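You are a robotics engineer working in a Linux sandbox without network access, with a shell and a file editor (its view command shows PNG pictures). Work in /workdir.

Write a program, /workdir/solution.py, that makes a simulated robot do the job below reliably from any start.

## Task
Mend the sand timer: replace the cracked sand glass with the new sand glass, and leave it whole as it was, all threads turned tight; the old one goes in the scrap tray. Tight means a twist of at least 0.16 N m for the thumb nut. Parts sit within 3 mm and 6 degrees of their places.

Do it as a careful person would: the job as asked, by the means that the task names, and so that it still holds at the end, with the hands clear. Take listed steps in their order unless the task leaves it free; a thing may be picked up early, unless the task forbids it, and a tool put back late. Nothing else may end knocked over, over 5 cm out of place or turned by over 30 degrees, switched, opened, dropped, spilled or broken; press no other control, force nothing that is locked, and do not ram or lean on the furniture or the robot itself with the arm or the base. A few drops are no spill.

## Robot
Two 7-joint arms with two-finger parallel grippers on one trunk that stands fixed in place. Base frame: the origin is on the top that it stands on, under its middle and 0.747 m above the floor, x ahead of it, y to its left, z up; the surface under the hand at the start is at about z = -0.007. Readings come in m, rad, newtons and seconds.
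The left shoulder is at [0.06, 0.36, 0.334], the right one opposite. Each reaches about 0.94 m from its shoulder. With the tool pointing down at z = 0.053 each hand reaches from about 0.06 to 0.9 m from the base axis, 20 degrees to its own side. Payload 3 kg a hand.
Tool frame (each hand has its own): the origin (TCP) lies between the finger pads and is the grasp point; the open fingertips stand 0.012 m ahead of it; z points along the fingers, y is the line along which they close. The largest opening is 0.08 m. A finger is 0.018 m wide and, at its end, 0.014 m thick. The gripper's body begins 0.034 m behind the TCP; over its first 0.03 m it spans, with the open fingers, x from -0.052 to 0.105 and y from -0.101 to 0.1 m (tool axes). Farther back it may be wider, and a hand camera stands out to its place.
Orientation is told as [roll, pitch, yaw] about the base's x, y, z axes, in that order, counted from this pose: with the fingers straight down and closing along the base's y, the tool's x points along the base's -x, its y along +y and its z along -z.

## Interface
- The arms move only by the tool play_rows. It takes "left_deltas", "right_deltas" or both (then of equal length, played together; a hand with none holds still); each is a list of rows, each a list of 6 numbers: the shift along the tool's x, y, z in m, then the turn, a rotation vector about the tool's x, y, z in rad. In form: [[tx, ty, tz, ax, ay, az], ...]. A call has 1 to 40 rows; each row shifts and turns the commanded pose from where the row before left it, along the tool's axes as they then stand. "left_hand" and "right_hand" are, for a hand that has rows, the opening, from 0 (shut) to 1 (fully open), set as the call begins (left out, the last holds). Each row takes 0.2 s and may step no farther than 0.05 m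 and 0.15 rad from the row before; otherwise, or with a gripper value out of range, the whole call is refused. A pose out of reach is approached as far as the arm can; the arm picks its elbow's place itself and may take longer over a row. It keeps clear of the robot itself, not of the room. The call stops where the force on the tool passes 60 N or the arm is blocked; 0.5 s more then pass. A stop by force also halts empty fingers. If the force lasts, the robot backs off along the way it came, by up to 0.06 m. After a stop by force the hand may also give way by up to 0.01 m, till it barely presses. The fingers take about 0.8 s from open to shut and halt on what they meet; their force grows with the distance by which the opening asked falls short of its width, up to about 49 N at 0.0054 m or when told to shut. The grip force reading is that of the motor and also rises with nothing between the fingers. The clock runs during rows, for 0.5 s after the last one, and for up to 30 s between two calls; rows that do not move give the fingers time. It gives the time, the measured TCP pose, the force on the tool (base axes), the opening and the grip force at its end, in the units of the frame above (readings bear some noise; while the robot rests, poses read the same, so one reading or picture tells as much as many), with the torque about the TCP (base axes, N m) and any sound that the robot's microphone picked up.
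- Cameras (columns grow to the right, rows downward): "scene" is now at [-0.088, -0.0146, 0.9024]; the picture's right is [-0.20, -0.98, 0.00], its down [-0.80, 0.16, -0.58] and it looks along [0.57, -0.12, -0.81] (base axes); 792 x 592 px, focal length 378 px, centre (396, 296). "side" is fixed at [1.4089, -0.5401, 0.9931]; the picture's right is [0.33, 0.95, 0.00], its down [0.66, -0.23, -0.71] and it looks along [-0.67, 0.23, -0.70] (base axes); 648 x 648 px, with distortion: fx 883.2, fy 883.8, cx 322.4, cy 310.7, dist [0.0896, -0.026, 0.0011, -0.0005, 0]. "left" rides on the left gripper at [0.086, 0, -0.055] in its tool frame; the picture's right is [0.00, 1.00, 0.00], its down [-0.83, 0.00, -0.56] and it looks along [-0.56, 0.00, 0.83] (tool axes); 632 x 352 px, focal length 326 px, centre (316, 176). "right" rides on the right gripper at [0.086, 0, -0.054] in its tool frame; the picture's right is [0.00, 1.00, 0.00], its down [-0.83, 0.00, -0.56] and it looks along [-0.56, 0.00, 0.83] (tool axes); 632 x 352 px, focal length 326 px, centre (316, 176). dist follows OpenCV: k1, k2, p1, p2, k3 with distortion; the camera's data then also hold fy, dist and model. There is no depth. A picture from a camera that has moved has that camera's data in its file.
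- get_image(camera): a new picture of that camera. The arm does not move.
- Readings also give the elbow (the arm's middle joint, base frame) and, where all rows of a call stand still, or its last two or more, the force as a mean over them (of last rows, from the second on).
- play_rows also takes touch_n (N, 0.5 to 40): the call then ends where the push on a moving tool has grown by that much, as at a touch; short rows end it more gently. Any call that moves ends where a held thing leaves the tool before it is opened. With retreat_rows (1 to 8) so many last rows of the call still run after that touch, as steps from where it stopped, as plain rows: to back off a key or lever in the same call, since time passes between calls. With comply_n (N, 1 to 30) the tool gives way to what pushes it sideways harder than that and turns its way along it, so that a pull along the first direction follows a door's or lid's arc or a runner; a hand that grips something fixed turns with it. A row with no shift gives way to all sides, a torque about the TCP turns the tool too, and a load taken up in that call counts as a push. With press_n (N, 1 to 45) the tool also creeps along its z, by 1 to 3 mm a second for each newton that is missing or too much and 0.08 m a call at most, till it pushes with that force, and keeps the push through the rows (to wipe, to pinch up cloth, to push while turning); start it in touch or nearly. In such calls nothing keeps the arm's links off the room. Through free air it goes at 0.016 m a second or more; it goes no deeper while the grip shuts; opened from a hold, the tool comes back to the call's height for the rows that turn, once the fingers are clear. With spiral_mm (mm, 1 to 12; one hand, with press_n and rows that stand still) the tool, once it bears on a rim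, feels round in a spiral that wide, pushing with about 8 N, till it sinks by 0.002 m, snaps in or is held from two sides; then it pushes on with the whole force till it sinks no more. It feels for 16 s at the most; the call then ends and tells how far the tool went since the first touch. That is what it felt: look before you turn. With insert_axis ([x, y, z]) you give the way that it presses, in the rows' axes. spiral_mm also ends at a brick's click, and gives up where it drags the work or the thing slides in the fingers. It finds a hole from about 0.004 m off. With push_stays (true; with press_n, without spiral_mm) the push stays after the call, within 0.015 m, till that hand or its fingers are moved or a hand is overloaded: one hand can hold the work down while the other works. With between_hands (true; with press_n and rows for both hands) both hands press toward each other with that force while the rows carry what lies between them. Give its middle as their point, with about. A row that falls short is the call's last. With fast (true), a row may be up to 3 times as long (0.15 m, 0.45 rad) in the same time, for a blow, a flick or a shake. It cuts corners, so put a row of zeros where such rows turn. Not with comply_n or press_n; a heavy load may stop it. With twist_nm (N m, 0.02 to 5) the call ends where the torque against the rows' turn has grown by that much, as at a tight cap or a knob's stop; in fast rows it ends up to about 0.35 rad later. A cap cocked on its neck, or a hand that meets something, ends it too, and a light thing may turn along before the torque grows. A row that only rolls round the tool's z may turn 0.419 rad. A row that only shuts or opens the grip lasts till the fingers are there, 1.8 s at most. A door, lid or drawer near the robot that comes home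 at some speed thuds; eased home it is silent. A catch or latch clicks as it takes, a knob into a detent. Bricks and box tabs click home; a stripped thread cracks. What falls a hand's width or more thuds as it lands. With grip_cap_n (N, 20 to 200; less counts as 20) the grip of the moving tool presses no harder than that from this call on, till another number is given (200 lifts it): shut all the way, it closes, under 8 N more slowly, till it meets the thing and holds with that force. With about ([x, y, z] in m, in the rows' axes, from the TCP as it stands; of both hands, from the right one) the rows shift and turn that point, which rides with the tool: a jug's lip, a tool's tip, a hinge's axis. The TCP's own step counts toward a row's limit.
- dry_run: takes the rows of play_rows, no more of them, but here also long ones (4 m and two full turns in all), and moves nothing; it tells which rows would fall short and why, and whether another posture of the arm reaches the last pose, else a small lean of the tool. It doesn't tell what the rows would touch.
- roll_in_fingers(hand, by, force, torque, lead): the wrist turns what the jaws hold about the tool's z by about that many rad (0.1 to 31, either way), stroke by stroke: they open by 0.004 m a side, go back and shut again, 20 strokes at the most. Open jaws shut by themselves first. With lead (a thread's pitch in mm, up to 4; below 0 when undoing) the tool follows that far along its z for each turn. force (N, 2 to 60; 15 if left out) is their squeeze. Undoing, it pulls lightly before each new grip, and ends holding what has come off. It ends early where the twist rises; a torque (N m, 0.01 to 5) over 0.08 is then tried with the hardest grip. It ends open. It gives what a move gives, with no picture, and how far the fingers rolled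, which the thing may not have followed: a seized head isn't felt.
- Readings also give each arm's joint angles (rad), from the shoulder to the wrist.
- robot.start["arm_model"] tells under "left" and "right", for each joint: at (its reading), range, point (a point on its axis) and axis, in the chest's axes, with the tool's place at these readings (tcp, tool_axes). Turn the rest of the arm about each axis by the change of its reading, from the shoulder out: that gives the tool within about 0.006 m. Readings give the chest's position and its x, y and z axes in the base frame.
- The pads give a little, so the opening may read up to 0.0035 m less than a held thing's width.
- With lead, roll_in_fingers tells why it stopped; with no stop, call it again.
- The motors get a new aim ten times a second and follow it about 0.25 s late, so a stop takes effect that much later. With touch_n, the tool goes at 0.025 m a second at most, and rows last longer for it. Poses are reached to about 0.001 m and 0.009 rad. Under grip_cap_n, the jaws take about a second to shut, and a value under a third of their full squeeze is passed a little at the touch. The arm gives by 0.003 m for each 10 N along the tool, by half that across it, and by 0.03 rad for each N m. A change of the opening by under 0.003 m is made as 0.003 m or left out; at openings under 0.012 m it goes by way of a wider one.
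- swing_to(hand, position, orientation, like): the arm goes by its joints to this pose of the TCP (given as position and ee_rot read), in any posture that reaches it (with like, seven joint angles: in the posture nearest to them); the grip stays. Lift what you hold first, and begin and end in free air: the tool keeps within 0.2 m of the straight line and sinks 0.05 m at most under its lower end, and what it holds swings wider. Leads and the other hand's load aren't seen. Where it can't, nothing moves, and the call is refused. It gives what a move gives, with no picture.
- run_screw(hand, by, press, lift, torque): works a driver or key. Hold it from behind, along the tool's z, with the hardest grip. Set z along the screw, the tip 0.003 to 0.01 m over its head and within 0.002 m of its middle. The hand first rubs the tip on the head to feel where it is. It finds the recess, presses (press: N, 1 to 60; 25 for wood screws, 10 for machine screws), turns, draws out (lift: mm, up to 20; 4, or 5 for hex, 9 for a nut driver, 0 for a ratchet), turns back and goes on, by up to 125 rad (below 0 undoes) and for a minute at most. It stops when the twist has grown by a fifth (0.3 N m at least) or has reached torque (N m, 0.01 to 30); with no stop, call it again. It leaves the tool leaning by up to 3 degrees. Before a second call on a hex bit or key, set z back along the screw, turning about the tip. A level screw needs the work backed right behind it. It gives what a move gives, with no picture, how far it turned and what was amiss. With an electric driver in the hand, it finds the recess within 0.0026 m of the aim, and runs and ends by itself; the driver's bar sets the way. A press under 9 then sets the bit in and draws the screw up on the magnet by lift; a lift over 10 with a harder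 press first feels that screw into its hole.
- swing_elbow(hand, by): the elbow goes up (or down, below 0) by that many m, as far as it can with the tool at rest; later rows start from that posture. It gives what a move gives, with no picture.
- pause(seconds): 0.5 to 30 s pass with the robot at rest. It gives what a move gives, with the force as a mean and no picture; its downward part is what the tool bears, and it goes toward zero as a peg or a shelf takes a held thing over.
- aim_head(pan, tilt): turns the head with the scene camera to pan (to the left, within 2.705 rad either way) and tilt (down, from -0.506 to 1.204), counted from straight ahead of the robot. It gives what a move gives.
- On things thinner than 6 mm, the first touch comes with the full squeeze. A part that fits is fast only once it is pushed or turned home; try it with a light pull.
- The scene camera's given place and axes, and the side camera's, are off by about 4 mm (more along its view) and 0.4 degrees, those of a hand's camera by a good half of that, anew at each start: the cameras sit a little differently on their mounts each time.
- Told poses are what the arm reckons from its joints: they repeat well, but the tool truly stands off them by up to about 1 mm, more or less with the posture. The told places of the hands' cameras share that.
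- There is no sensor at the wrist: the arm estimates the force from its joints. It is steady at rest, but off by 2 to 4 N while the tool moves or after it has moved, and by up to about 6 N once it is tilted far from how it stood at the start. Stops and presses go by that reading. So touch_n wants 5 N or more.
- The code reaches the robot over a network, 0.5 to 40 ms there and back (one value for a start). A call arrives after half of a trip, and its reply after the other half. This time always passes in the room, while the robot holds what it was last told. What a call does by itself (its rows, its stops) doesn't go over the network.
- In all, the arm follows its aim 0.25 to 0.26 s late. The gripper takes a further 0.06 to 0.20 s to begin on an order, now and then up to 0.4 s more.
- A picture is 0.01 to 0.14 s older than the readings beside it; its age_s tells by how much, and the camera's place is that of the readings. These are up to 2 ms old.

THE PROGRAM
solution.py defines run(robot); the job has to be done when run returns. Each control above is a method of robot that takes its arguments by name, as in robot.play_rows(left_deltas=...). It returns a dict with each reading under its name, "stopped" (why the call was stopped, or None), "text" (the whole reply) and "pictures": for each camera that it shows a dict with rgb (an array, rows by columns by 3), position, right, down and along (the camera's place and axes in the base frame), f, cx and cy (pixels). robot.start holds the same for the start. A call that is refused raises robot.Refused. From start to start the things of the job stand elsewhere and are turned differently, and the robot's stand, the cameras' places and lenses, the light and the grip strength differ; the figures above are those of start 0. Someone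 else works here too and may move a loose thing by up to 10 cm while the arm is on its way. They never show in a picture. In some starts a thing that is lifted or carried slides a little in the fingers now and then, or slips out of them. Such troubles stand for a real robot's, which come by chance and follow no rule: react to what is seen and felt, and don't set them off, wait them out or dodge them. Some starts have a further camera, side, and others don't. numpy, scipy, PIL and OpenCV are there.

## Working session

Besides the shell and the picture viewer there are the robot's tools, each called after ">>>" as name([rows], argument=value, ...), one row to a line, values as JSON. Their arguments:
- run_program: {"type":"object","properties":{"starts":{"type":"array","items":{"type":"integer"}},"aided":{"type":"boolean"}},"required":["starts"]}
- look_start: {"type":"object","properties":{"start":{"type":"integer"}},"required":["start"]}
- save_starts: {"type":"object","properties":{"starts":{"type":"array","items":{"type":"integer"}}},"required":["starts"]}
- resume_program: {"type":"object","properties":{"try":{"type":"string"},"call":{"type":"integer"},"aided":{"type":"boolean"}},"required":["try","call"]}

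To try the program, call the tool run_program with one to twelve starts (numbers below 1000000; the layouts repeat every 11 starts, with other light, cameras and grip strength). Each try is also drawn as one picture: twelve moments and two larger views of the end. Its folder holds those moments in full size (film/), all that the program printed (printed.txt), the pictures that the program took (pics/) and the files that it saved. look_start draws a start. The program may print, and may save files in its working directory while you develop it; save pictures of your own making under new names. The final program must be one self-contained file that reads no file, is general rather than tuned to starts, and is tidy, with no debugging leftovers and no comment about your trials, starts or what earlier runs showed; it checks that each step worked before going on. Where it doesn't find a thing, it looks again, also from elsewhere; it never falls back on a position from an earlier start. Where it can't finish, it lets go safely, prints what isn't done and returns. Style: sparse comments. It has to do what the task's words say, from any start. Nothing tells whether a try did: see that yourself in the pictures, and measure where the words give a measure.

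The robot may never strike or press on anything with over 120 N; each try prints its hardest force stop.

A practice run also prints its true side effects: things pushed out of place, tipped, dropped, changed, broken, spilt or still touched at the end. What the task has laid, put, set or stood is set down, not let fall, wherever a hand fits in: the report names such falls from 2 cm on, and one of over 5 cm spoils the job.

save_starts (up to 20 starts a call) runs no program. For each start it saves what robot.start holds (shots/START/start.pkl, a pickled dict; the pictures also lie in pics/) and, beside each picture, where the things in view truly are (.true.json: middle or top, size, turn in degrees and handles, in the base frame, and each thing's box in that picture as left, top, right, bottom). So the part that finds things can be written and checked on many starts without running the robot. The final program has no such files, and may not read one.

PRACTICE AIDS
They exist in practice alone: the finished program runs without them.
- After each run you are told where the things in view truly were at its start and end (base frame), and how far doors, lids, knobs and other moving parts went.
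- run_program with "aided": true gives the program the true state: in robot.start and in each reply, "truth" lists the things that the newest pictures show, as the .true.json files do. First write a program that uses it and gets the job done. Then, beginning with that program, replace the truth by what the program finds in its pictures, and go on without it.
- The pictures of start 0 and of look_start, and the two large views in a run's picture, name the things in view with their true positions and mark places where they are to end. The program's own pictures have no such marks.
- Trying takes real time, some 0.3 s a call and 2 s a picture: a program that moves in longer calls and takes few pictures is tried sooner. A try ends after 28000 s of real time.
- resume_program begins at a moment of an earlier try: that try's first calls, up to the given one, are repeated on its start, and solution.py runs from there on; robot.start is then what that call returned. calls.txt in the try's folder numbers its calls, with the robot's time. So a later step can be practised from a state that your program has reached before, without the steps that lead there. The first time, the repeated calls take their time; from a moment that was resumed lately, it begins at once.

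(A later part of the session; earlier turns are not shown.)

```bash
cd /workdir && cat src/g_nuts.py src/i_main.py
```

```text
    # -------- the nuts

    def at_nut(self, nut, twist, above=0.0):
        return self.arm.twisted(self.where(nut).apply(UP * (nut.grip + above)), twist)

    def inward(self, nut):
        return -unit(self.frame.pose.R @ (nut.seat * FLAT))

    def nut_rise(self, nut, views):
        """How high a nut stands over its seat in two crossed views."""
        pose, shifts = self.where(nut), np.outer(np.arange(-16, 17) * 2.5e-4, UP)
        pose = Pose(pose.p + shifts[sum(view.scan(NUT, pose, shifts, 2.0) for view in views).argmax()], pose.R)
        pose = refine(views, NUT, pose, [5e-4, 5e-4, 0.002, 0, 0, 0])[0]
        if max(view.score(NUT, pose) for view in views) < 0.7 * nut.sure:
            raise nut.doubt("isn't seen on its stud")
        return self.frame.pose.local(pose.p)[2] - NUT_Z

    def reach_nut(self, nut, twist):
        arm = self.arm
        arm.jaws(nut.opening)
        views = self.pinpoint(self.frame, lambda: self.at_nut(nut, twist, 0.045))
        rise = self.nut_rise(nut, views)
        if abs(rise - self.fitted[nut]) > 0.0008:
            self.fitted[nut] = max(rise, 0.0)
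        arm.move(self.at_nut(nut, twist, 0.02), 0.015, 0.001)
        if arm.lower(self.at_nut(nut, twist)) > 0.002:
            raise Trouble(f"the fingers don't go round the {nut.name}")

    def follow(self, part, views):
        """Find the timer again round the part that is between the fingers; returns how far it has swung."""
        before, axis = self.frame.pose, part.seat * FLAT
        rough, fine = (moved(self.model(self.frame, flag), -axis) for flag in (True, False))
        pivot = np.r_[self.arm.pose.p[:2], before.p[2]]
        for span in (0.7, math.pi):
            turns = [turn_z(before.yaw + a) for a in np.arange(-span, span, 0.05)]
            poses = [refine(views, rough, pose, [0.002, 0.002, 0.001, 0, 0, 0.05])[0]
                     for view in views for _, pose in search(view, rough, pivot, 0.003, turns, keep=3)[:1]]
            score, pose = max(((np.mean([v.score(rough, pose) for v in views]), pose) for pose in poses), key=FIRST)
            if score > self.frame.sure:
                yaw = pose.yaw + np.cross(pose.R @ axis, pivot - pose.p)[2] / (POSTS[0] @ POSTS[0])
                pose = sweep(views, fine, pivot, 0.002, [turn_z(yaw) @ R for R in yaws(0.1, 0.012)], [0.0], 0.08, 1.0)[0][0][1]
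                pose = refine(views, fine, pose, [0.001, 0.001, 0, 0, 0, 0.02])[0]
                self.frame.pose = pose @ upright(-axis)
                return wrap(pose.yaw - before.yaw)
        raise Trouble("the timer is lost from sight")

    def pinch(self, nut):
        if abs(self.arm.shut() - nut.width) > 0.004:
            raise Trouble(f"the {nut.name} can't be gripped")

    def grip_nut(self, nut):
        """A light push down and toward the middle keeps all three feet on the table, so the timer doesn't swing."""
        arm = self.arm
        arm.move(upright(self.at_nut(nut, 0).p, arm.aim.yaw), 0.005)
        self.pinch(nut)
        arm.shift(0.0008 * self.inward(nut) - 0.0016 * UP)

    def turn_nut(self, nut, angle, **options):
        stopped = self.arm.roll(angle, UP * angle / TURN * PITCH, **options)
        if stopped:
            raise Trouble(f"the {nut.name} doesn't turn: {stopped}")
        self.fitted[nut] = float(np.clip(self.fitted[nut] + angle / TURN * PITCH, 0, THREAD))

    def regrip(self, nut, twist):
        """Let a nut go and wind the wrist back; returns the timer's swing and the nut's height as they are seen."""
        arm = self.arm
        arm.shift((arm.pose.p - arm.aim.p) * FLAT)
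        views = [self.let_go(nut, upright(np.r_[arm.pose.p[:2], self.where(nut).p[2]]), (0, 0, 0.04, 0.08))]
        arm.wind(twist, UP * (self.at_nut(nut, 0).p[2] - arm.pose.p[2]))
        views.append(self.look())
        return self.follow(nut, views), self.nut_rise(nut, views)

    def unscrew(self, nut):
        """Run a nut up its stud and lift it off. Strokes are short until the timer is seen not to swing along."""
        self.reach_nut(nut, -Arm.TWIST)
        if self.fitted[nut] > THREAD - 0.0008 and self.lift_nut(nut):
            return
        left, angle, swung = THREAD - self.fitted[nut] + 0.5 * PITCH, TURN / 12, 0.0
        for _ in range(24):
            self.grip_nut(nut)
            self.turn_nut(nut, angle)
            swing, rise = self.regrip(nut, -Arm.TWIST)
            left = max(left - (angle - swing) / TURN * PITCH, THREAD - rise - 0.0008)
            if left < 0 and self.lift_nut(nut):
                return
            angle, swung = (STROKE, swung) if abs(swing) < 0.15 else (TURN / 12, swung + abs(swing))
            if swung > 0.9:
                break
        raise Trouble(f"the {nut.name} doesn't come off")

    def lift_nut(self, nut):
        """Lift a nut a little, and on if the timer is felt and seen to stay behind."""
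        arm, plate = self.arm, self.where(self.plate)
        arm.move(upright(self.at_nut(nut, 0).p, arm.aim.yaw), 0.005, 0.0007)
        if not self.grasp(nut):
            return False
        rise, height = self.fitted.pop(nut), arm.aim.p[2]
        if arm.heft():
            score, seen = search(self.look(), DISC, plate.p, 0.004, rises=np.arange(-2, 14) * 0.001)[0]
            if score > 0.8 * self.plate.sure and seen.p[2] < plate.p[2] + 0.004:
                arm.shift(UP * 0.022, 4)
                return True
        arm.shift(UP * (height - 0.002 - arm.aim.p[2]), 5)
        self.fitted[nut], arm.load = rise, None
        self.regrip(nut, -Arm.TWIST)
        return False

    def start_nut(self, nut):
        """Set the held nut on its stud, feeling round if it lands on the tip, and give it its first turn."""
        arm, frame = self.arm, self.frame
        self.pinpoint(frame, lambda: arm.twisted(frame.pose.apply(nut.seat + UP * (0.035 + nut.grip)), Arm.TWIST))
        self.gauge()
        hand = upright(frame.pose.apply(nut.seat + UP * THREAD), arm.aim.yaw + arm.held.yaw) @ arm.held.inverse()
        for start in [UP * 0.007, *ring(0.0012, 0.007, 6)]:
            arm.move(Pose(hand.p + start, hand.R), 0.01, 0.0005)
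            short = arm.lower(hand.nudged([0, 0, -0.003, 0, 0, 0]))
            if short < 0.0055:
                break
        else:
            raise nut.doubt("doesn't go onto its stud")
        if short < 0.001:
            raise Trouble(f"the {nut.name} doesn't meet its stud")
        arm.shift(0.0006 * self.inward(nut) - 0.0008 * UP)
        self.fitted[nut], arm.load = THREAD, None
        self.turn_nut(nut, -STROKE, about=arm.held.p)
        self.regrip(nut, Arm.TWIST)

    def screw_on(self, nut):
        """Run a nut down its stud to just short of its seat."""
        if nut in self.fitted and not nut.astray:
            self.reach_nut(nut, Arm.TWIST)
        else:
            self.carry(nut, self.start_nut, self.frame)
        for count in range(14):
            flats = min(math.floor(12 * self.fitted[nut] / PITCH - 1.5), 9)
            if flats <= 0:
                return self.arm.shift(UP * 0.045, 3)
            self.grip_nut(nut)
            self.turn_nut(nut, -flats * TURN / 12)
            swing, rise = self.regrip(nut, Arm.TWIST)
            self.fitted[nut] -= swing / TURN * PITCH
            self.fitted[nut] = float(np.clip(self.fitted[nut], rise - 0.0012, rise + 0.0012))
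            if swing < -0.3 and rise < 2 * PITCH:
                self.fitted[nut] = 0.0
            if count > 2 and rise > THREAD - PITCH:
                break
        self.arm.shift(UP * 0.045, 3)
        self.unscrew(nut)
        raise Trouble(f"the {nut.name} doesn't run down its thread")

    # -------- with both hands

    def turn_timer(self, yaw):
        """Lift the timer a little by its knob and set it down turned, in the place where it first stood."""
        arm, frame = self.arm, self.frame

        def missing():
            return wrap(yaw - frame.pose.yaw)

        def station():
            poses = [frame.pose @ upright(UP * (frame.grip + 0.047), k * TURN / 6) for k in range(6)]
            poses = [pose for pose in poses if abs(arm.twist(pose)) < Arm.TWIST]
            return min(poses, key=lambda pose: abs(arm.twist(pose) + missing() / 2))

        for _ in range(4):
            if abs(missing()) < 0.06 and np.linalg.norm((self.home.p - frame.pose.p) * FLAT) < 0.012:
                return
            arm.jaws(frame.opening)
            self.pinpoint(frame, station)
            hand = upright(frame.pose.apply(UP * frame.grip), arm.aim.yaw)
            arm.move(hand.nudged([0, 0, 0.02, 0, 0, 0]), 0.015, 0.0007)
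            if arm.lower(hand) > 0.002 or not self.grasp(frame):
                raise Trouble("the timer's knob can't be gripped")
            angle, by = missing(), (self.home.p - frame.pose.p) * FLAT
            try:
                arm.shift(UP * 0.01, 4)
                arm.roll(angle, by, rate=0.12)
                arm.lower(hand)
            except Dropped:
                raise Trouble("the timer slipped out of the fingers") from None
            finally:
                pose, arm.load = arm.pose @ arm.held, None
                frame.pose = upright(np.r_[pose.p[:2], frame.pose.p[2]], pose.yaw)
            arm.jaws(frame.opening)
            self.follow(self.plate, [self.look()])
            arm.shift(UP * 0.045, 3)
        raise Trouble("the timer can't be turned")

    def beside(self, timer, nut, heading, back=0.0):
        """The helping hand's pose with its fingers on both sides of a nut; it leans away from the working hand."""
        return (upright(timer.apply(nut.seat + UP * self.fitted[nut]), heading)
                @ Pose(np.array([-0.004 - back, 0, 0.019 + back / 3]), LEANING))

    def stance(self, nut):
        """Which arm steadies the timer for a nut, at which other nut, and how the timer has to stand for that."""
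        options = []
        for helper, worker in (self.arms, self.arms[::-1]):
            other = max(self.nuts, key=lambda each: helper.sign * np.cross(each.seat, nut.seat)[2])
            slant = math.atan2(*(nut.seat - other.seat)[1::-1])
            for angle in (0.95, 0.7, 1.2, 0.45):
                heading = helper.bearing(self.home.p) - helper.sign * angle
                timer = upright(self.home.p, heading - slant)
                room = min(self.clearance(self.beside(timer, other, heading, back), self.frame, helper, 0.035)
                           for back in (0, 0.03, 0.06, 0.13))
                cost = (100 * max(0.015 - room, 0) + 10 * max(worker.reach(timer.p) - 0.65, 0)
                        + abs(angle - 0.95) + 0.1 * (worker is not self.arm))
                options.append((cost, worker, helper, other, slant, timer))
        return min(options, key=FIRST)[1:]

    def steadied(self, nut, work, sense):
        """The timer is too light to bear a twist, so the other hand steadies it at the next nut and feels the twist there."""
        worker, helper, other, slant, timer = self.stance(nut)
        frame = self.frame
        self.switch_to(worker)
        self.turn_timer(timer.yaw)
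        self.reach_nut(nut, worker.twist(upright(self.where(nut).p, frame.pose.yaw + slant + (6 - sense) * TURN / 12)))
        heading = frame.pose.yaw + slant
        ready = self.beside(frame.pose, other, heading, 0.13)
        helper.jaws(0.04)
        if helper.aim.tilt < 0.5:
            self.travel(self.outside(helper, ready), helper)
        self.travel(ready, helper)
        try:
            helper.move(self.beside(frame.pose, other, heading, 0.025), 0.02, 0.001)
            helper.move(self.beside(frame.pose, other, heading), 0.005, 0.001)
            idle, lever = np.array(helper.read("ft_force")), sense * np.cross(frame.pose.R @ (nut.seat - other.seat), UP)
            helper.jaws(other.width + 0.003)
            work(nut, lambda: float((helper.read("ft_force") - idle) @ lever))
        finally:
            helper.jaws(0.04)
            helper.move(ready, 0.02)
        worker.shift(UP * 0.045, 3)

    def loosen(self, nut, felt):
        """Undo a nut till felt(), the twist on it, is gone."""
        arm = self.arm
        start = arm.twist(arm.aim)
        for stroke in range(8):
            self.pinch(nut)
            self.turn_nut(nut, TURN / 6, rate=0.07)
            twist = felt()
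            arm.jaws(nut.opening)
            if stroke and twist < TIGHT:
                return
            arm.wind(start)
        raise Trouble(f"the {nut.name} doesn't come loose")

    def tighten(self, nut, felt):
        """Turn a nut in short strokes till felt(), the twist on it, is twice what counts as tight.
        Less will do where the fingers slip on it stroke after stroke."""
        arm = self.arm
        start, most, slips = arm.twist(arm.aim), 0.0, 0
        for _ in range(28):
            self.pinch(nut)
            twist = 0.0
            while twist < 2 * TIGHT and start - arm.twist(arm.aim) < TURN / 6 - 0.01:
                self.turn_nut(nut, -TURN / (36 if max(twist, most) < 0.3 * TIGHT else 72))
                twist = max(twist, felt())
            arm.jaws(nut.opening)
            most, slips = (max(most, twist), slips + 1) if twist > 0.6 * TIGHT else (0.0, 0)
            if most >= max(2.25 - 0.25 * slips, 1.1) * TIGHT or slips == 9:
                self.twists[nut], self.fitted[nut] = most, 0.0
                return
            arm.wind(start)
        raise Trouble(f"the {nut.name} doesn't get tight")

    # -------- all of it

    def back_off(self):
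        arm = self.arm
        arm.ease()
        if not arm.load and arm.read("gripper_force") > 5:
            arm.jaws(arm.read("opening") + 0.007)
        arm.shift(arm.aim.R[:, 2] * np.clip(self.bench.z + 0.33 - arm.pose.p[2], 0, 0.045), 6)
        if arm.crowded(arm.pose.p):
            arm.shift(0.06 * unit(np.r_[arm.pose.p[:2] - arm.shoulder * [1, -1], 0]), 4)
        arm.square_elbow()

    def persist(self, step, *args):
        """Do a step; after a mishap, get clear and go at it again."""
        trouble = None
        for _ in range(7):
            try:
                if trouble and self.arm:
                    self.back_off()
                return step(*args)
            except Dropped:
                arm, part = self.arm, self.arm.load
                part.pose, arm.load = arm.pose @ arm.held, None
                trouble = part.doubt("slipped out of the fingers")
            except (Trouble, self.robot.Refused) as mishap:
                trouble = mishap
            print(f"Mishap: {trouble}")
        raise Stuck(trouble)

    def carry(self, part, put, to):
        if part.astray:
            self.recover(part)
        if self.arm.load is not part:
            self.use(self.where(part).p, to.pose.p, part=part)
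            self.take(part)
        put(part)

    def discard(self):
        """Bring the cracked glass to the scrap tray, or see that it is still there."""
        old = self.old
        if old.astray:
            self.recover(old)
        elif self.scrapped() and old.pose.tilt < 0.3:
            self.use(old.pose.p)
            self.travel(self.raised(self.arm.twisted(old.pose.p, self.arm.sign * 0.8) @ upright([-0.06, 0, 0.24])))
            if not self.recognise(self.look(), old, 0.008):
                raise old.doubt("isn't seen in the tray")
        if not self.scrapped():
            self.carry(old, self.scrap, self.tray)

    def stack(self, parts):
        """Fit those of the parts that aren't in their places, from the lowest up."""
        for part in parts:
            if part.astray or part not in self.fitted:
                if self.arm.load not in (None, part):
                    self.park(self.arm.load)
                self.carry(part, self.fit, self.frame)

    def mend(self):
        frame = self.frame
        self.survey()
        self.persist(self.use, frame.pose.p, self.tray.pose.p)
        self.home, main = frame.pose, self.arm
        for nut in self.nuts:
            self.persist(self.steadied, nut, self.loosen, 1)
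        self.persist(self.switch_to, main)
        for part in self.nuts + [self.plate, self.cup]:
            self.persist(self.carry, part, self.park, frame)
        self.persist(self.discard)
        for count in (1, 2, 3):
            self.persist(self.stack, [self.new, self.cup, self.plate][:count])
        for nut in self.nuts:
            self.persist(self.screw_on, nut)
        for nut in reversed(self.nuts):
            self.persist(self.steadied, nut, self.tighten, -1)
        self.persist(self.turn_timer, self.home.yaw)
        self.persist(self.discard)

    def unload(self):
        """Set down what is still held; if there is no other room, where it was taken from."""
        arm = self.arm
        if arm:
            self.back_off()
        if arm and arm.load:
            try:
                self.lay_down(arm.load)
            except Stuck:
                self.release(arm.load.pose @ arm.held.inverse())

    def leave(self):
        for arm in self.arms:
            self.retire(arm)

    def undone(self):
        return ([] if self.scrapped() and not self.old.astray else ["the cracked glass isn't in the scrap tray"]) + [
            f"the {part.name} isn't in its place" for part in (self.new, self.cup, self.plate) if part not in self.fitted] + [
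            f"the {nut.name} isn't felt to be tight" for nut in self.nuts if self.twists.get(nut, 0) < TIGHT]


def run(robot):
    job = Job(robot)
    for stage in (job.mend, lambda: job.persist(job.unload), lambda: job.persist(job.leave)):
        try:
            stage()
        except (Stuck, Trouble, robot.Refused) as trouble:
            print(f"Stopped: {trouble}")
    print("Not done: " + "; ".join(job.undone()) if job.undone() else "The sand timer is mended.")
```

```bash
cd /workdir && cat src/h_fallen.py; cat dev/tail.py; cat dev/inject.py; cat dev/m_full.py
```

```text
    # -------- parts that have fallen

    def look_round(self, p, height):
        """Pictures of a place from four sides."""
        self.use(p)
        arm, views = self.arm, []
        arm.jaws(Arm.SPAN)
        back = 0.27 * (self.bench.z + height - p[2])
        for twist in np.array([2.2, 0.8, -0.8, -2.2]) * math.copysign(1, arm.twist(arm.aim)):
            self.travel(self.raised(self.overlooking(arm.twisted(p, twist).apply(np.array([-back, 0, 0])), twist, height)))
            views.append(self.look())
        return views

    def others(self, part):
        """Points on everything else that is known to stand on the table."""
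        things = [t for t in self.things if t is not part and self.where(t) is not None]
        return np.concatenate([self.where(t).apply(t.skin) for t in things])

    def hunt(self, part, views, places, guesses=()):
        """The score and likeliest pose of a loose part, whichever way up; places are (middle, radius) of level areas."""
        middle = UP * part.height / 2
        solids, taken = moved(DISC if part is self.plate else part.solids, -middle), cKDTree(self.others(part))
        skin, compass = part.skin - middle, yaws(TURN, 0.2 if part.height > 0.1 else 0.53)

        def pulled(pose):
            for spread in (0.008, 0.004):
                pose = refine(views, solids, pose, [0.004, 0.004, spread, 0.2, 0.2, 0])[0]
            return pose

        def score(pose):
            scores = np.array([view.score(solids, pose) for view in views])
            if part in self.nuts or part is self.cup:
                zones = pose.p + ring(0.005), pose.apply(skin), pose.p + ring(part.radius + 0.008)
                core, whole, around = np.array([[view.yellowness(zone) for view in views] for zone in zones])
                scores += np.clip(core - around, 0, 0.3) - 0.1 - 2 * np.maximum(whole - core, 0) * (part is self.cup)
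            shared = (taken.query(pose.apply(skin))[0] < 0.004).mean()
            return np.sort(scores) @ [0, 0.2, 0.4, 0.4] - 3 * max(shared - 0.5, 0) - self.mistaken(part, pose @ upright(-middle))

        def evidence(pose):
            return sum((view.hits(solids, pose) - 0.25).sum() for view in views)

        found = [pulled(pose @ upright(middle)) for pose in guesses]
        for level, radius in places:
            for tilt in part.rests:
                lean = turn_y(math.radians(tilt))
                rest = level - UP * (skin @ lean[2]).min()
                turns, rises = ([R @ lean for R in compass], [0.003]) if tilt % 180 else ([lean], [0, 0.004, 0.008])
                poses = sweep(views, solids, rest, radius, turns, rises, views[0].camera.p[2] - rest[2], 0.4 if tilt else 0.18)[0]
                found += [pulled(pose) for _, pose in poses[:5]] or [Pose(rest, lean)]
        best = max(found, key=score)
        top = score(best)
        near = [pose for pose in found if np.linalg.norm(pose.p - best.p) < 0.02]
        if part in self.nuts:
            near += [pulled(Pose(best.p, R @ turn_y(math.pi / 2))) for R in compass]
        for _ in range(2):
            best = max(near, key=evidence)
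            near += [pulled(best @ Pose(UP * k * part.height / 5 * (part.height < 0.1), turn_y(math.pi))) for k in (-1, 0, 1)]
        return top, max(near, key=evidence) @ upright(-middle)

    def locate(self, part, radius):
        """Search in and round the place where a part was last, then make sure of it from nearer by."""
        last = self.where(part).apply(UP * part.height / 2) * FLAT + UP * self.bench.z
        part.pose = upright(last)
        self.fitted.pop(part, None)
        ledges = [(self.frame.pose.p + UP * z, 0.06) for z in part.ledges]
        around = (last + ring(0.2, count=6)).clip([0.28, -0.7, -1], [0.8, 0.7, 1])
        for centre, radius in [(last, radius)] + [(centre, 0.2) for centre in around]:
            score, pose = self.hunt(part, self.look_round(centre, 0.26), [(centre, radius)] + ledges * (radius > 0.1))
            if score > 0.8 * part.sure:
                skin = pose.apply(part.skin)
                level = np.r_[pose.apply(UP * part.height / 2)[:2], skin[:, 2].min()]
                views = self.look_round(level, skin[:, 2].max() + 0.11 - self.bench.z)
                score, pose = self.hunt(part, views, [(level - UP * 0.003, 0.015)], [pose])
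                if score > 1.2 * part.sure:
                    return pose
        raise Stuck(f"the {part.name} is nowhere to be seen")

    def seated(self, part):
        """Whether a part is in its place after all; for a nut, any free stud will do."""
        arm, frame = self.arm, self.frame
        if part in self.nuts and part.pose.p[2] > frame.pose.p[2] + PLATE_Z:
            self.pinpoint(frame, lambda: arm.twisted(frame.pose.apply(UP * 0.23), arm.sign * 0.4))
            other = min((nut for nut in self.nuts if nut not in self.fitted),
                        key=lambda nut: np.linalg.norm(frame.pose.apply(nut.seat) - part.pose.p))
            part.seat, other.seat = other.seat, part.seat
        off = frame.pose.local(part.pose.apply(np.outer([0, part.grip], UP))) - part.seat
        if np.abs(off[:, :2]).max() < 0.004 and -0.003 < off[0, 2] < 0.012 and part.pose.tilt < 0.4:
            self.fitted[part] = off[0, 2] if off[0, 2] > 0.002 else 0.0
        return part in self.fitted

    def handy(self, part):
        """Whether a part stands upright where it can be taken in the usual way."""
        if part.pose.tilt * max(part.radius, part.height / 2) > 0.003:
            return False
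        p = part.pose.p
        part.pose = upright(np.r_[p[:2], self.bench.z] if p[2] < self.bench.z + 0.002 else p)
        self.use(p, self.frame.pose.p, part=part)
        self.arm.jaws(max(part.opening, 0.035) + 0.003)
        return 0.28 < self.arm.reach(p) < 0.77 and self.margin(self.roomiest(p + UP * part.grip, ANY_HEADING, part), part) > 0

    def landings(self, part, held):
        """Hand poses over the table from which a held part comes to stand or lie, as (cost, pose, tilt), best first."""
        options, rests, sole = [], np.radians([0, -90, 90, 180]), 2 * part.solids[0].profile[1, 0]
        tipping = np.abs(np.abs(np.sin(rests)) * math.pi / 2 - math.atan2(sole, part.height)) - 0.07
        for lean in np.radians(range(-50, 75, 5)):
            hand = Pose(np.zeros(3), turn_y(lean))
            load = hand @ held
            foot = load.apply(part.skin)[:, 2].min()
            low = min(foot, self.arm.fingertips(hand, 0)[:, 2].min(), hand.apply(Arm.PALM)[:, 2].min() - 0.003)
            if foot - low < 0.013:
                off = np.abs(wrap(math.atan2(load.R[0, 2], load.R[2, 2]) - rests)) / tipping
                costs = off + 3 * off ** 6 + [0, 2, 2.2, 5.5] + (0.3 if lean > 0 else 1) * lean ** 2 + 40 * (foot - low)
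                stance = Pose(-np.r_[load.apply(UP * part.height / 2)[:2], low], hand.R)
                options += [(cost, stance, rest) for cost, rest in zip(costs, rests)]
        return sorted(options, key=FIRST)

    def awkwardness(self, part, cramped):
        """A measure of how awkward a pose of the hand at a part is; it is infinite where there is no room."""
        arm, others, hulls = self.arm, self.others(part), self.obstacles(part)
        floor = np.clip(part.pose.apply(part.skin)[:, 2].min(), self.bench.z, self.bench.z + 0.014)
        ground = self.bench.z + ndimage.minimum_filter(self.bench.heights, 1 + 2 * cramped)

        def penalty(hand, opening, width):
            body = arm.body(hand)
            room = min(arm.room(hand, opening, width, others), body[:, 2].min() - floor,
                       4 * (arm.fingertips(hand, opening)[:, 2].min() - floor + 0.002),
                       (body[:, 2] - ground[self.bench.index(body)]).min() + 0.008,
                       self.bench.clearance(body[len(Arm.PALM):], hulls, 0.004))
            again = sum(np.linalg.norm(hand.p - old.p) < 0.01 and np.abs(hand.R - old.R).max() < 0.4 for old in self.missed)
            return math.inf if room < -0.001 else (600 * max(0.005 - room, 0) + 2 * again + 2.5 * (not arm.at_ease(hand))
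                                                   + 0.5 * hand.tilt ** 2 + 0.05 * abs(arm.twist(hand)))

        return penalty

    def holds(self, part, cramped):
        """The ways to grip a part across its axis. Where it is cramped, the hand may stand off to one side
        with the jaws wide open, and a nut is round enough to be gripped as if it stood."""
        arm, penalty = self.arm, self.awkwardness(part, cramped)
        pose = Pose(part.pose.p, turn_z(math.atan2(*part.pose.R[1::-1, 2])) @ turn_y(part.pose.tilt))
        if cramped and part in self.nuts:
            pose = upright(pose.apply(UP * part.height / 2) - UP * part.height / 2)
        found = []
        for height, width, slant in part.girths:
            opening = Arm.SPAN if cramped else width + 0.014
            sides = np.unique(np.array([-1, 0, 1]) * ((opening - width) / 2 - 0.005) * cramped)
            for pitch in np.radians(range(-slant, slant + 1, 5)):
                grip = Pose(UP * height, turn_y(pitch)) @ upright(UP * 0.006)
                hands = [(pose @ Pose(np.zeros(3), R) @ grip @ upright([0, y, 0]), y) for R in yaws(TURN, 0.262) for y in sides]
                hands = [(hand, y) for hand, y in hands if hand.tilt < 0.9 and abs(arm.twist(hand)) < Arm.TWIST + 0.25 * cramped]
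                if hands and arm.room(grip, width + 0.003, width + 0.003, part.skin) > 0:
                    cost = self.landings(part, grip.inverse())[0][0]
                    found += [Hold(cost + penalty(hand, opening, -1 if y else width), hand, width, opening, grip.inverse())
                              for hand, y in hands]
        return found

    def approach(self, hand):
        """The nearest pose back along the hand's axis at which the arm is clear of everything."""
        for distance in np.arange(0.04, 0.3, 0.02):
            ready = hand @ upright(UP * distance)
            if self.clearance(ready) > 0.01:
                break
        return ready

    def feasible(self, arms, options):
        """The first of options(), which begin with a cost and a hand pose, that one of the arms can get to."""
        for arm in arms:
            self.switch_to(arm)
            for option in sorted(options(), key=FIRST)[:200]:
                if option[0] < math.inf and arm.reaches(option[1]) and arm.reaches(self.approach(option[1])):
                    return option
        return None

    def reach_in(self, hand, opening):
        """Come to a pose along the hand's axis; returns the way back and whether the hand got there."""
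        self.arm.jaws(opening)
        ready = self.approach(hand)
        self.travel(ready)
        return ready.p - hand.p, self.arm.lower(hand, hand.R[:, 2]) < 0.004

    def draw_out(self, back):
        self.arm.shift(back, math.ceil(np.linalg.norm(back) / 0.006))

    def pick_up(self, part, arms):
        """Try to take a part however it lies; false if there is no way to."""
        hold = self.feasible(arms, lambda: self.holds(part, False)) or self.feasible(arms, lambda: self.holds(part, True))
        if not hold:
            return False
        arm, (back, there) = self.arm, self.reach_in(hold.hand, hold.opening)
        if there and abs(arm.shut() - hold.width + 0.001) < 0.005:
            arm.load, arm.held = part, hold.held
            if not arm.heft(unit(back)):
                arm.shift(hold.hand.p - arm.aim.p, 5)
                arm.load = None
        if not arm.load:
            arm.jaws(hold.opening)
            self.missed.append(hold.hand)
        self.draw_out(back)
        return True

    def strokes(self, part, stroke):
        """Poses with the shut fingertips just over the far side of a part's back, as (cost, pose)."""
        skin, penalty, widest = part.pose.apply(part.skin), self.awkwardness(part, True), max(g[1] for g in part.girths)
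        backs = [UP * height for height, width, _ in part.girths if width == widest and part.height > 0.1] or [UP * part.height / 2]
        turns = [side @ turn_y(lean) @ R for lean in np.arange(0.1, 0.95, 0.16) for side in yaws(TURN, 0.4) for R in yaws(TURN, 0.53)]
        found = []
        for back in part.pose.apply(np.array(backs)):
            top = np.r_[back[:2], skin[np.linalg.norm((skin - back) * FLAT, axis=1) < part.radius, 2].max()]
            hands = [Pose(top - stroke / 3 + R[:, 2] * Arm.TIP + UP * 0.005, R) for R in turns]
            found += [(penalty(hand, 0, 0) + penalty(upright(stroke) @ hand, 0, 0), upright(UP * 0.005) @ hand)
                      for hand in hands if abs(self.arm.twist(hand)) < Arm.TWIST]
        return found

    def roll_out(self, part, arms):
        """Stroke a part away from whatever hems it in; false if there is no way to."""
        bench, middle = self.bench, part.pose.apply(UP * part.height / 2)
        off = (middle - np.r_[self.others(part), bench.cells[(bench.heights > 0) | (bench.edge == 0)]]) * FLAT
        stroke = unit(np.exp(-np.linalg.norm(off, axis=1) / 0.02) @ unit(off)) * min(part.radius, 0.025)
        choice = self.feasible(arms, lambda: self.strokes(part, stroke))
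        if not choice:
            return False
        arm, hand, penalty = self.arm, choice[1], self.awkwardness(part, True)
        back, _ = self.reach_in(hand, 0.0)
        for _ in range(1 if middle[2] > bench.z + 0.1 else 4):
            end = Pose(np.r_[arm.aim.p[:2], hand.p[2]] + stroke, hand.R)
            if (bench.edge[bench.index(end.p)] < 0.03 or penalty(end, 0, 0) == math.inf
                    or arm.lower(Pose(hand.p - UP * 0.016, hand.R)) < 0.001):
                break
            arm.shift(stroke - UP * 0.001, 8, touch_n=15)
            arm.shift(UP * 0.008)
            arm.shift(-stroke / 2)
        self.draw_out(back)
        return True

    @staticmethod
    def tipping(part, side):
        """Hand poses, from a flat part's middle, along which one finger of the wide-open jaws gets under its rim
        and tips it on edge; and those along which it is let down again from a leaning stand."""
        pivot, finger = np.array([0, -side * part.radius, 0]), upright([0, -side * Arm.SPAN / 2, Arm.TIP])
        up = [Pose(pivot + (2 * part.radius - under) * np.array([0, side * math.cos(angle), math.sin(angle)]),
                   turn_x(-side * np.clip(2.1 - 1.77 * angle, 0, 0.7))) @ finger
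              for angle, under in zip(np.radians([4.7, 5.2, 15, 27, 39, 51, 63, 68]),
                                      np.array([-7, 7, 12, 14, 15, 16, 18, 26]) / 1000)]
        return up, [Pose(pivot, turn_x(-side * 0.35)) @ upright(-pivot) @ up[-1]] + up[4::-1]

    def turn_over(self, part, arms):
        """Tip the overturned plate on edge, grip its rim, and let it down on its other face; false if there is no way to."""
        foot = np.r_[part.pose.p[:2], max(part.pose.apply(part.skin)[:, 2].min() - 0.003, self.bench.z)]

        def options():
            penalty, rising = self.awkwardness(part, True), part.pose.R[:, 2] * FLAT
< truncated lines 252-276 >
...               arm.move(spot @ hand, 0.006)
        arm.jaws(Arm.SPAN)
        self.draw_out(arm.aim.R[:, 2] * 0.06)
        return True

    def lay_down(self, part):
        """Set a part down in a roomy place: upright if the hold on it allows, else lying ready for a hold that does."""
        arm, plans = self.arm, []
        for cost, stance, tilt in self.landings(part, arm.held):
            lying = 1 < abs(tilt) < 2
            plans.append((cost + 0.5, [stance], lying))
            if lying:
                across = Pose(np.array([-part.height / 4, 0, 0.025]), turn_y(-0.35))
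                plans.append((cost, [stance, upright([0, 0, 0], math.pi * (tilt > 0)) @ across], lying))
        for cost, stances, lying in sorted(plans, key=FIRST):
            spot = cost < 8 and self.free_place(part, self.obstacles(self.board if lying else None), stances, lying)
            if spot:
                break
        else:
            raise Stuck(f"there is no room for the {part.name}")
        try:
            self.release(spot @ stances[0])
        except Trouble:
            self.bench.avoid(spot.p)
            raise

    def release(self, hand):
        arm, part = self.arm, self.arm.load
        self.travel(Pose(hand.p + UP * 0.045, hand.R))
        if arm.lower(Pose(hand.p - UP * 0.004, hand.R)) > 0.012 + part.height / 2:
            raise Trouble(f"the {part.name} doesn't come down on the table")
        part.pose, arm.load = arm.pose @ arm.held, None
        arm.jaws(arm.read("opening") + 0.016)
        arm.shift(UP * 0.06, 6)

    def recover(self, part):
        """Find a part that has gone astray, and bring it to stand where it can be taken; the arms take turns at it."""
        misses = len(self.missed)
        for attempt in range(9):
            radius = 0.06 if self.arm.load else 0.2
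            if self.arm.load:
                self.lay_down(part)
            part.pose = self.locate(part, radius)
            if part is self.old and part.pose.R[:, 2] @ turn_z(self.arm.bearing(part.pose.p)) @ [-0.2, 0, 1] < 0:
                part.pose = part.pose @ Pose(UP * part.height, turn_y(math.pi))
            if (part is self.old and self.scrapped()) or self.seated(part) or self.handy(part):
                part.astray = False
                return
            self.use(part.pose.p)
            arms = sorted(self.arms, key=lambda arm: arm is self.arm, reverse=attempt % 4 < 2)
            ways = [self.turn_over, self.pick_up, self.roll_out]
            if len(self.missed) > misses and part.pose.p[2] < self.bench.z + 0.06 and part is not self.plate:
                ways.reverse()
            misses = len(self.missed)
            if not any(way(part, arms) for way in ways):
                raise Stuck(f"the {part.name} can't be reached as it lies")
        raise Stuck(f"the {part.name} can't be set upright")


# ================= development only
import json, traceback, time, pickle
LOG = open('log.txt', 'w')
def fm(v, k=1000, d=1): return '[' + ','.join('%.*f' % (d, x * k) for x in np.ravel(v)) + ']'
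def show(x):
    if isinstance(x, Pose): return fm(x.p) + 'y%.1f' % math.degrees(x.yaw) + ('t%.1f' % math.degrees(x.tilt) if x.tilt > 0.002 else '')
    if isinstance(x, Thing): return x.name
    if isinstance(x, (float, np.floating)): return '%.4g' % x
    if isinstance(x, np.ndarray): return fm(x)
    if isinstance(x, (tuple, list)): return '(' + ' '.join(show(y) for y in x[:6]) + ')'
    if isinstance(x, View): return 'view%d' % getattr(x, 'n', 0)
    if isinstance(x, Arm): return x.side
    if callable(x): return getattr(x, '__name__', 'f')
    return str(x)[:60]
DEPTH = [0]
def log(*a): print(' ' * DEPTH[0] + ' '.join(map(str, a)), file=LOG, flush=True)
ARM_MODEL = {'left': {'at': [0.551, 0.21869, 0.06754, 1.58563, -0.01484, 1.3371, 0.61959], 'range': [[-2.86234, 2.86234], [-1.72788, 1.72788], [-2.86234, 2.86234], [0.10472, 3.03687], [-2.86234, 2.86234], [-0.57596, 3.12414], [-3.64774, 2.07694]], 'point': [[0.06, 0.36, 0.0], [0.06, 0.36, 0.0], [0.1184, 0.3241, 0.3085], [0.184, 0.2773, 0.2906], [0.5042, 0.05, 0.2822], [0.5042, 0.05, 0.2822], [0.5758, -0.0012, 0.1753]], 'axis': [[0.0, 0.0, -1.0], [0.5236, 0.852, 0.0], [-0.1849, 0.1136, -0.9762], [0.5785, 0.8155, -0.0146], [-0.7916, 0.5657, 0.231], [0.5814, 0.8136, -0.0002], [-0.0003, 0.0005, 1.0]], 'slides': [False, False, False, False, False, False, False], 'tcp': [0.5758, -0.0013, 0.0753], 'tool_axes': [[-1.0, 0.0008, -0.0003], [0.0008, 1.0, -0.0005], [0.0003, -0.0005, -1.0]]}, 'right': {'at': [-0.17279, -0.58713, -0.05829, 2.45254, -0.03386, 1.27514, -0.21328], 'range': [[-2.86234, 2.86234], [-1.72788, 1.72788], [-2.86234, 2.86234], [0.10472, 3.03687], [-2.86234, 2.86234], [-0.57596, 3.12414], [-3.64774, 2.07694]], 'point': [[0.06, -0.36, 0.0], [0.06, -0.36, 0.0], [-0.1125, -0.3299, 0.2631], [-0.0457, -0.3464, 0.3087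], [0.3363, -0.4313, 0.2759], [0.3363, -0.4313, 0.2759], [0.4224, -0.4498, 0.169]], 'axis': [[0.0, 0.0, 1.0], [0.1719, 0.9851, 0.0], [-0.5457, 0.0953, 0.8325], [0.2194, 0.9751, 0.0323], [0.9354, -0.2009, -0.2909], [0.2099, 0.9777, -0.0001], [0.0005, -0.0002, -1.0]], 'slides': [False, False, False, False, False, False, False], 'tcp': [0.4225, -0.4498, 0.069], 'tool_axes': [[-1.0, -0.0017, -0.0005], [-0.0017, 1.0, -0.0002], [0.0005, -0.0002, -1.0]]}}
class Spy:
    def __init__(s, robot): s.r, s.start, s.Refused, s.n, s.truth, s.t, s.pics = robot, {'arm_model': ARM_MODEL, **robot.start}, robot.Refused, 0, None, 0, []
    def __getattr__(s, name):
        def call(**k):
            o = getattr(s.r, name)(**k); s.n += 1; s.t = o.get('time_s', s.t)
            s.truth = o.get('truth', s.truth)
            if name == 'play_rows':
                h = 'left' if 'left_deltas' in k else 'right'; rows = np.array(k[h + '_deltas'])
                ex = {a: b for a, b in k.items() if 'deltas' not in a}
                L = [l for l in o['text'].split('\n') if not l.startswith(('right', 'chest', 'head', 'left', 'time', 'stops so'))]
                log('.', s.n, 't%.0f' % s.t, h[0], len(rows), fm(rows[:, :3].sum(0)), '%.2f' % rows[:, 5].sum(), *['%s=%s' % (a[-5:], show(b)) for a, b in ex.items()], '> p', fm(o[h + '_position']), fm(o[h + '_ee_rot'], 57.3), 'F', fm(o[h + '_ft_force'], 1), 'Tz%.2f' % o[h + '_ft_torque'][2], 'H', fm(o[('left' if h == 'right' else 'right') + '_ft_force'], 1), 'q', fm(o[h + '_joint angles'][:3], 1, 2), 'o%.1f' % (o[h + '_opening'] * 1000), 'g%.0f' % o[h + '_gripper_force'], *[l[:110] for l in L])
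            else:
                s.pics.append(dict(n=s.n, name=name, truth=s.truth))
                log('.', s.n, name, o['text'][:200]) if name == 'dry_run' else log('.', s.n, name, *list(k.values())[:1], fm(o[k['hand'] + '_joint angles'], 1, 2) + str(o['stopped'] or '') if name == 'swing_to' else ' '.join('%s%sy%g%s' % (t['name'][:5], fm(t['centre'], d=0), t['yaw'], 't%g' % t['tilt'] if t.get('tilt') else '') for t in s.truth or [] if 'yaw' in t and 'centre' in t and t['name'][:7] not in ('timer l', 'scrap t', 'spares ')))
            return o
        return call
def trace(cls, name, pre=False, extra=None):
    f = getattr(cls, name)
    def g(self, *a, **k):
        if pre: log('>', name, *map(show, a))
        DEPTH[0] += pre
        try: r = f(self, *a, **k)
        finally: DEPTH[0] -= pre
        if not pre or r is not None: log('=', name, *map(show, a), '->', show(r), extra(self, *a) if extra else '')
        return r
    setattr(cls, name, g)
for name in 'steadied look_round survey calibrate seek take park scrap fit unscrew screw_on start_nut turn_timer tighten loosen let_go recover locate pick_up lay_down leave roll_out discard turn_over reach_in'.split():
    if hasattr(Job, name): trace(Job, name, True)
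NAMES = {'timer': ('timer frame', 0.0853, 90), 'top plate': ('top plate', 0.013, 90), 'new glass': ('new sand glass', 0.058, 0), 'cracked glass': ('cracked sand glass', 0.058, 0), 'thumb nut': ('thumb nut', 0.01, 0), 'cup': ('cup', 0.0055, 0)}
def true_of(job, thing, near=None):
    name, dz, dy = NAMES.get('thumb nut' if 'nut' in thing.name else thing.name, (thing.name, 0, 0))
    c = [t for t in job.robot.truth or [] if name in t['name'] and 'centre' in t]
    if not c: return None
    near = job.where(thing).p if near is None else near
    t = min(c, key=lambda t: np.linalg.norm(np.array(t['centre']) - near))
    return upright(np.array(t['centre']) - UP * dz, math.radians(t['yaw'] + dy)), t.get('tilt', 0)
def terr(job, thing=None, pose=None):
    thing = thing or job.frame; pose = pose or job.where(thing); t = true_of(job, thing, pose.p)
    return 'ERR%sy%.1f t%g' % (fm(pose.p - t[0].p), math.degrees(wrap(pose.yaw - t[0].yaw, thing.period or 1e-9)), t[1]) if t else ''
LAST = [0, 0]
_search = search
def search(*a, **k):
    r = _search(*a, **k); LAST[:] = r[0] if r else (0, 0); return r
trace(Job, 'recognise', extra=lambda s, v, t, *a: 's%.2f %s' % (LAST[0], show(t.pose)))
trace(Job, 'pinpoint', extra=lambda s, t, *a: show(t.pose) + ' ' + terr(s, t))
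trace(Job, 'gauge', extra=lambda s, *a: 'held ' + show(s.arm.held) + (lambda t: ' TRUE ' + fm(s.arm.pose.local(t[0].p)) + 't%g' % t[1] if t else '')(true_of(s, s.arm.load, s.arm.pose.p)))
trace(Job, 'follow', extra=lambda s, n, *a: 's%.2f rise %.2f nut %s %s' % (LAST[0], s.fitted[n] * 1000, show(s.where(n)), terr(s)))
for name in 'feel_table spot_from_afar set_down grasp nut_rise lift_nut offset seated handy scrapped stroking'.split():
    if hasattr(Job, name): trace(Job, name)
trace(Arm, 'lower')
_fp = Job.free_place
def free_place(s, part, h, st=(), *a):
    r = _fp(s, part, h, st, *a); log('= free_place', part.name, show(list(st)), show(r)); return r
Job.free_place = free_place
_play = Arm.play
def play(self, rows, **k):
    try: return _play(self, rows, **k)
    finally: log('~', fm(self.pose.p - self.aim.p))
Arm.play = play
def run(robot):
    spy = Spy(robot); job = Job(spy); t0 = time.time()
    try:
        main(job)
        print('done', spy.n, 'calls', spy.t, 's')
    except Exception as e:
        log(traceback.format_exc()); print('FAILED', spy.n, spy.t, repr(e)[:200], traceback.format_exc().strip().split('\n')[-4].strip()[-60:])
    log('mounts', *[fm(a.mount.p) + fm(Rotation.from_matrix(a.mount.R).as_rotvec(), 57.3, 2) for a in job.arms], 'real', time.time() - t0)
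    json.dump(spy.pics, open('pics.json', 'w'))
    json.dump({a.side: [a.mount.p.tolist(), a.mount.R.tolist()] for a in job.arms}, open('mounts.json', 'w'))
def main(job):
    try: job.mend()
    finally: job.persist(job.unload); job.persist(job.leave); print(job.undone(), [round(t, 2) for t in job.twists.values()])
_scan = View.scan
def scan(self, solids, pose, shifts, slack):
    r = _scan(self, solids, pose, shifts, slack)
    if traceback.extract_stack(limit=2)[0].name == 'let_go': log('= aside', fm(shifts[r.argmax()] @ self.hand.R), '%.2f' % r.max())
    return r
View.scan = scan
_search2 = search
def search(*a, **k):
    r = _search2(*a, **k)
    if traceback.extract_stack(limit=2)[0].name == 'fit': log('= seen', '%.2f' % r[0][0], fm(r[0][1].p - a[2]))
    return r

RNG = np.random.default_rng()
DROP = dict(delay=None, t0=None)
_play2 = Arm.play
def play(self, rows, **k):
    rows = list(rows)
    if self.load and DROP['delay'] is not None and not k:
        t, z = self.robot.t, self.pose.p[2]
        DROP.setdefault('z', z)
        for i, row in enumerate(rows):
            if DROP['t0'] is None and z > DROP['z'] + 0.02: DROP['t0'] = t
            if DROP['t0'] is not None and t >= DROP['t0'] + DROP['delay']:
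                DROP.update(delay=None, t0=None); DROP.pop('z')
                if i: _play2(self, rows[:i])
                load, self.load = self.load, None
                log('INJECTED DROP', load.name)
                _play2(self, [self.STILL], **{self.side + '_hand': min(1, (self.read('opening') + 0.005) / 0.08)})
                _play2(self, rows[i:i + 2] + [[0, 0, 0.012, 0, 0, 0]])
                _play2(self, [self.STILL], **{self.side + '_hand': 0.0})
                self.load = load
                if self.read('opening') > 0.01: log('DID NOT DROP'); raise Trouble('no drop')
                DROP['mine'] = 1
                raise Dropped
            t += 0.2; z += row[2]
    return _play2(self, rows, **k)
Arm.play = play
_look = Arm.look
def look(self):
    v = _look(self); v.n = self.robot.n; v.truth = self.robot.truth; return v
Arm.look = look
def tp(p): return None if p is None else (np.array(p.p), np.array(p.R))
def save_case(job, part, views, places, found=None):
    d = dict(part=part.name, places=places, z=job.bench.z, poses={t.name: tp(t.pose) for t in job.things}, fitted={t.name: r for t, r in job.fitted.items()}, found=tp(found),
             views=[dict(n=v.n, camera=tp(v.camera), hand=tp(v.hand), covered=np.packbits(v.covered), truth=v.truth) for v in views], side=job.arm.side,
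             room=np.float32(job.bench.room), heights=np.float32(job.bench.heights))
    pickle.dump(d, open('case%04d.pkl' % job.robot.n, 'wb'))
def true_fallen(job, part, views, near):
    name = NAMES['thumb nut' if 'nut' in part.name else part.name][0]
    c = [t for v in views for t in v.truth or [] if name in t['name'] and 'centre' in t]
    if part in job.nuts:
        others = [job.where(n).apply(UP * 0.01) for n in job.nuts if n is not part]
        c = [t for t in c if min(np.linalg.norm(o - t['centre']) for o in others) > 0.008]
    return min(c, key=lambda t: np.linalg.norm(near - t['centre'])) if c else None
_hunt = Job.hunt
def hunt(job, part, views, places, *g):
    t0 = time.time(); s, pose = _hunt(job, part, views, places, *g); save_case(job, part, views, places, pose)
    m = pose.apply(UP * part.height / 2); t = true_fallen(job, part, views, m) or dict(centre=[0, 0, 0], tilt=-1); rel = job.frame.pose.local(np.array(t['centre']))
    line = '%s s%.2f e%.1f t%d/%d r%d z%d' % (part.name[:5], s, 1000 * np.linalg.norm(m - t['centre']), math.degrees(pose.tilt), t['tilt'], 1000 * np.hypot(*rel[:2]), 1000 * rel[2])
    log('HUNT', len(places), line, '%ds' % (time.time() - t0))
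    if len(places) == 1: print('%s%d/%d' % (part.name[:2], t['tilt'], 100 * np.hypot(*rel[:2])), end=' ')
    return s, pose
Job.hunt = hunt
import builtins
def print(*a, **k):
    if str(a[0]).startswith('Mishap') and not k:
        log(*a)
        if 'slipped' in a[0] and DROP.pop('mine', 0): return
        return builtins.print('M:' + a[0][12:90], end='; ')
    builtins.print(*a, **k)
SEEN = set()
_carry = Job.carry
def carry(job, part, put, to):
    if (part, put.__name__) not in SEEN and not part.astray:
        SEEN.add((part, put.__name__)); DROP.pop('z', None)
        DROP.update(delay=RNG.uniform(1.0, 5.5) if RNG.random() < (0.6 if part in job.nuts else 1) else None, t0=None)
    try: return _carry(job, part, put, to)
    finally: DROP.update(delay=None)
Job.carry = carry
for _n in ('park', 'fit', 'scrap', 'start_nut'): getattr(Job, _n).__name__ = _n
```

```bash
cd /workdir && ls runs/070_start109; cat runs/070_start109/printed.txt; grep -n "park top plate" runs/070_start109/log.txt
```

```text
calls.txt
film
film.png
log.txt
mounts.json
pics
pics.json
printed.txt
solution.py
Mishap: the top plate doesn't come down flat
[] [0.4, 0.34, 0.39]
done 1253 calls 1847.0 s
1202:> park top plate
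1323:> park top plate
```

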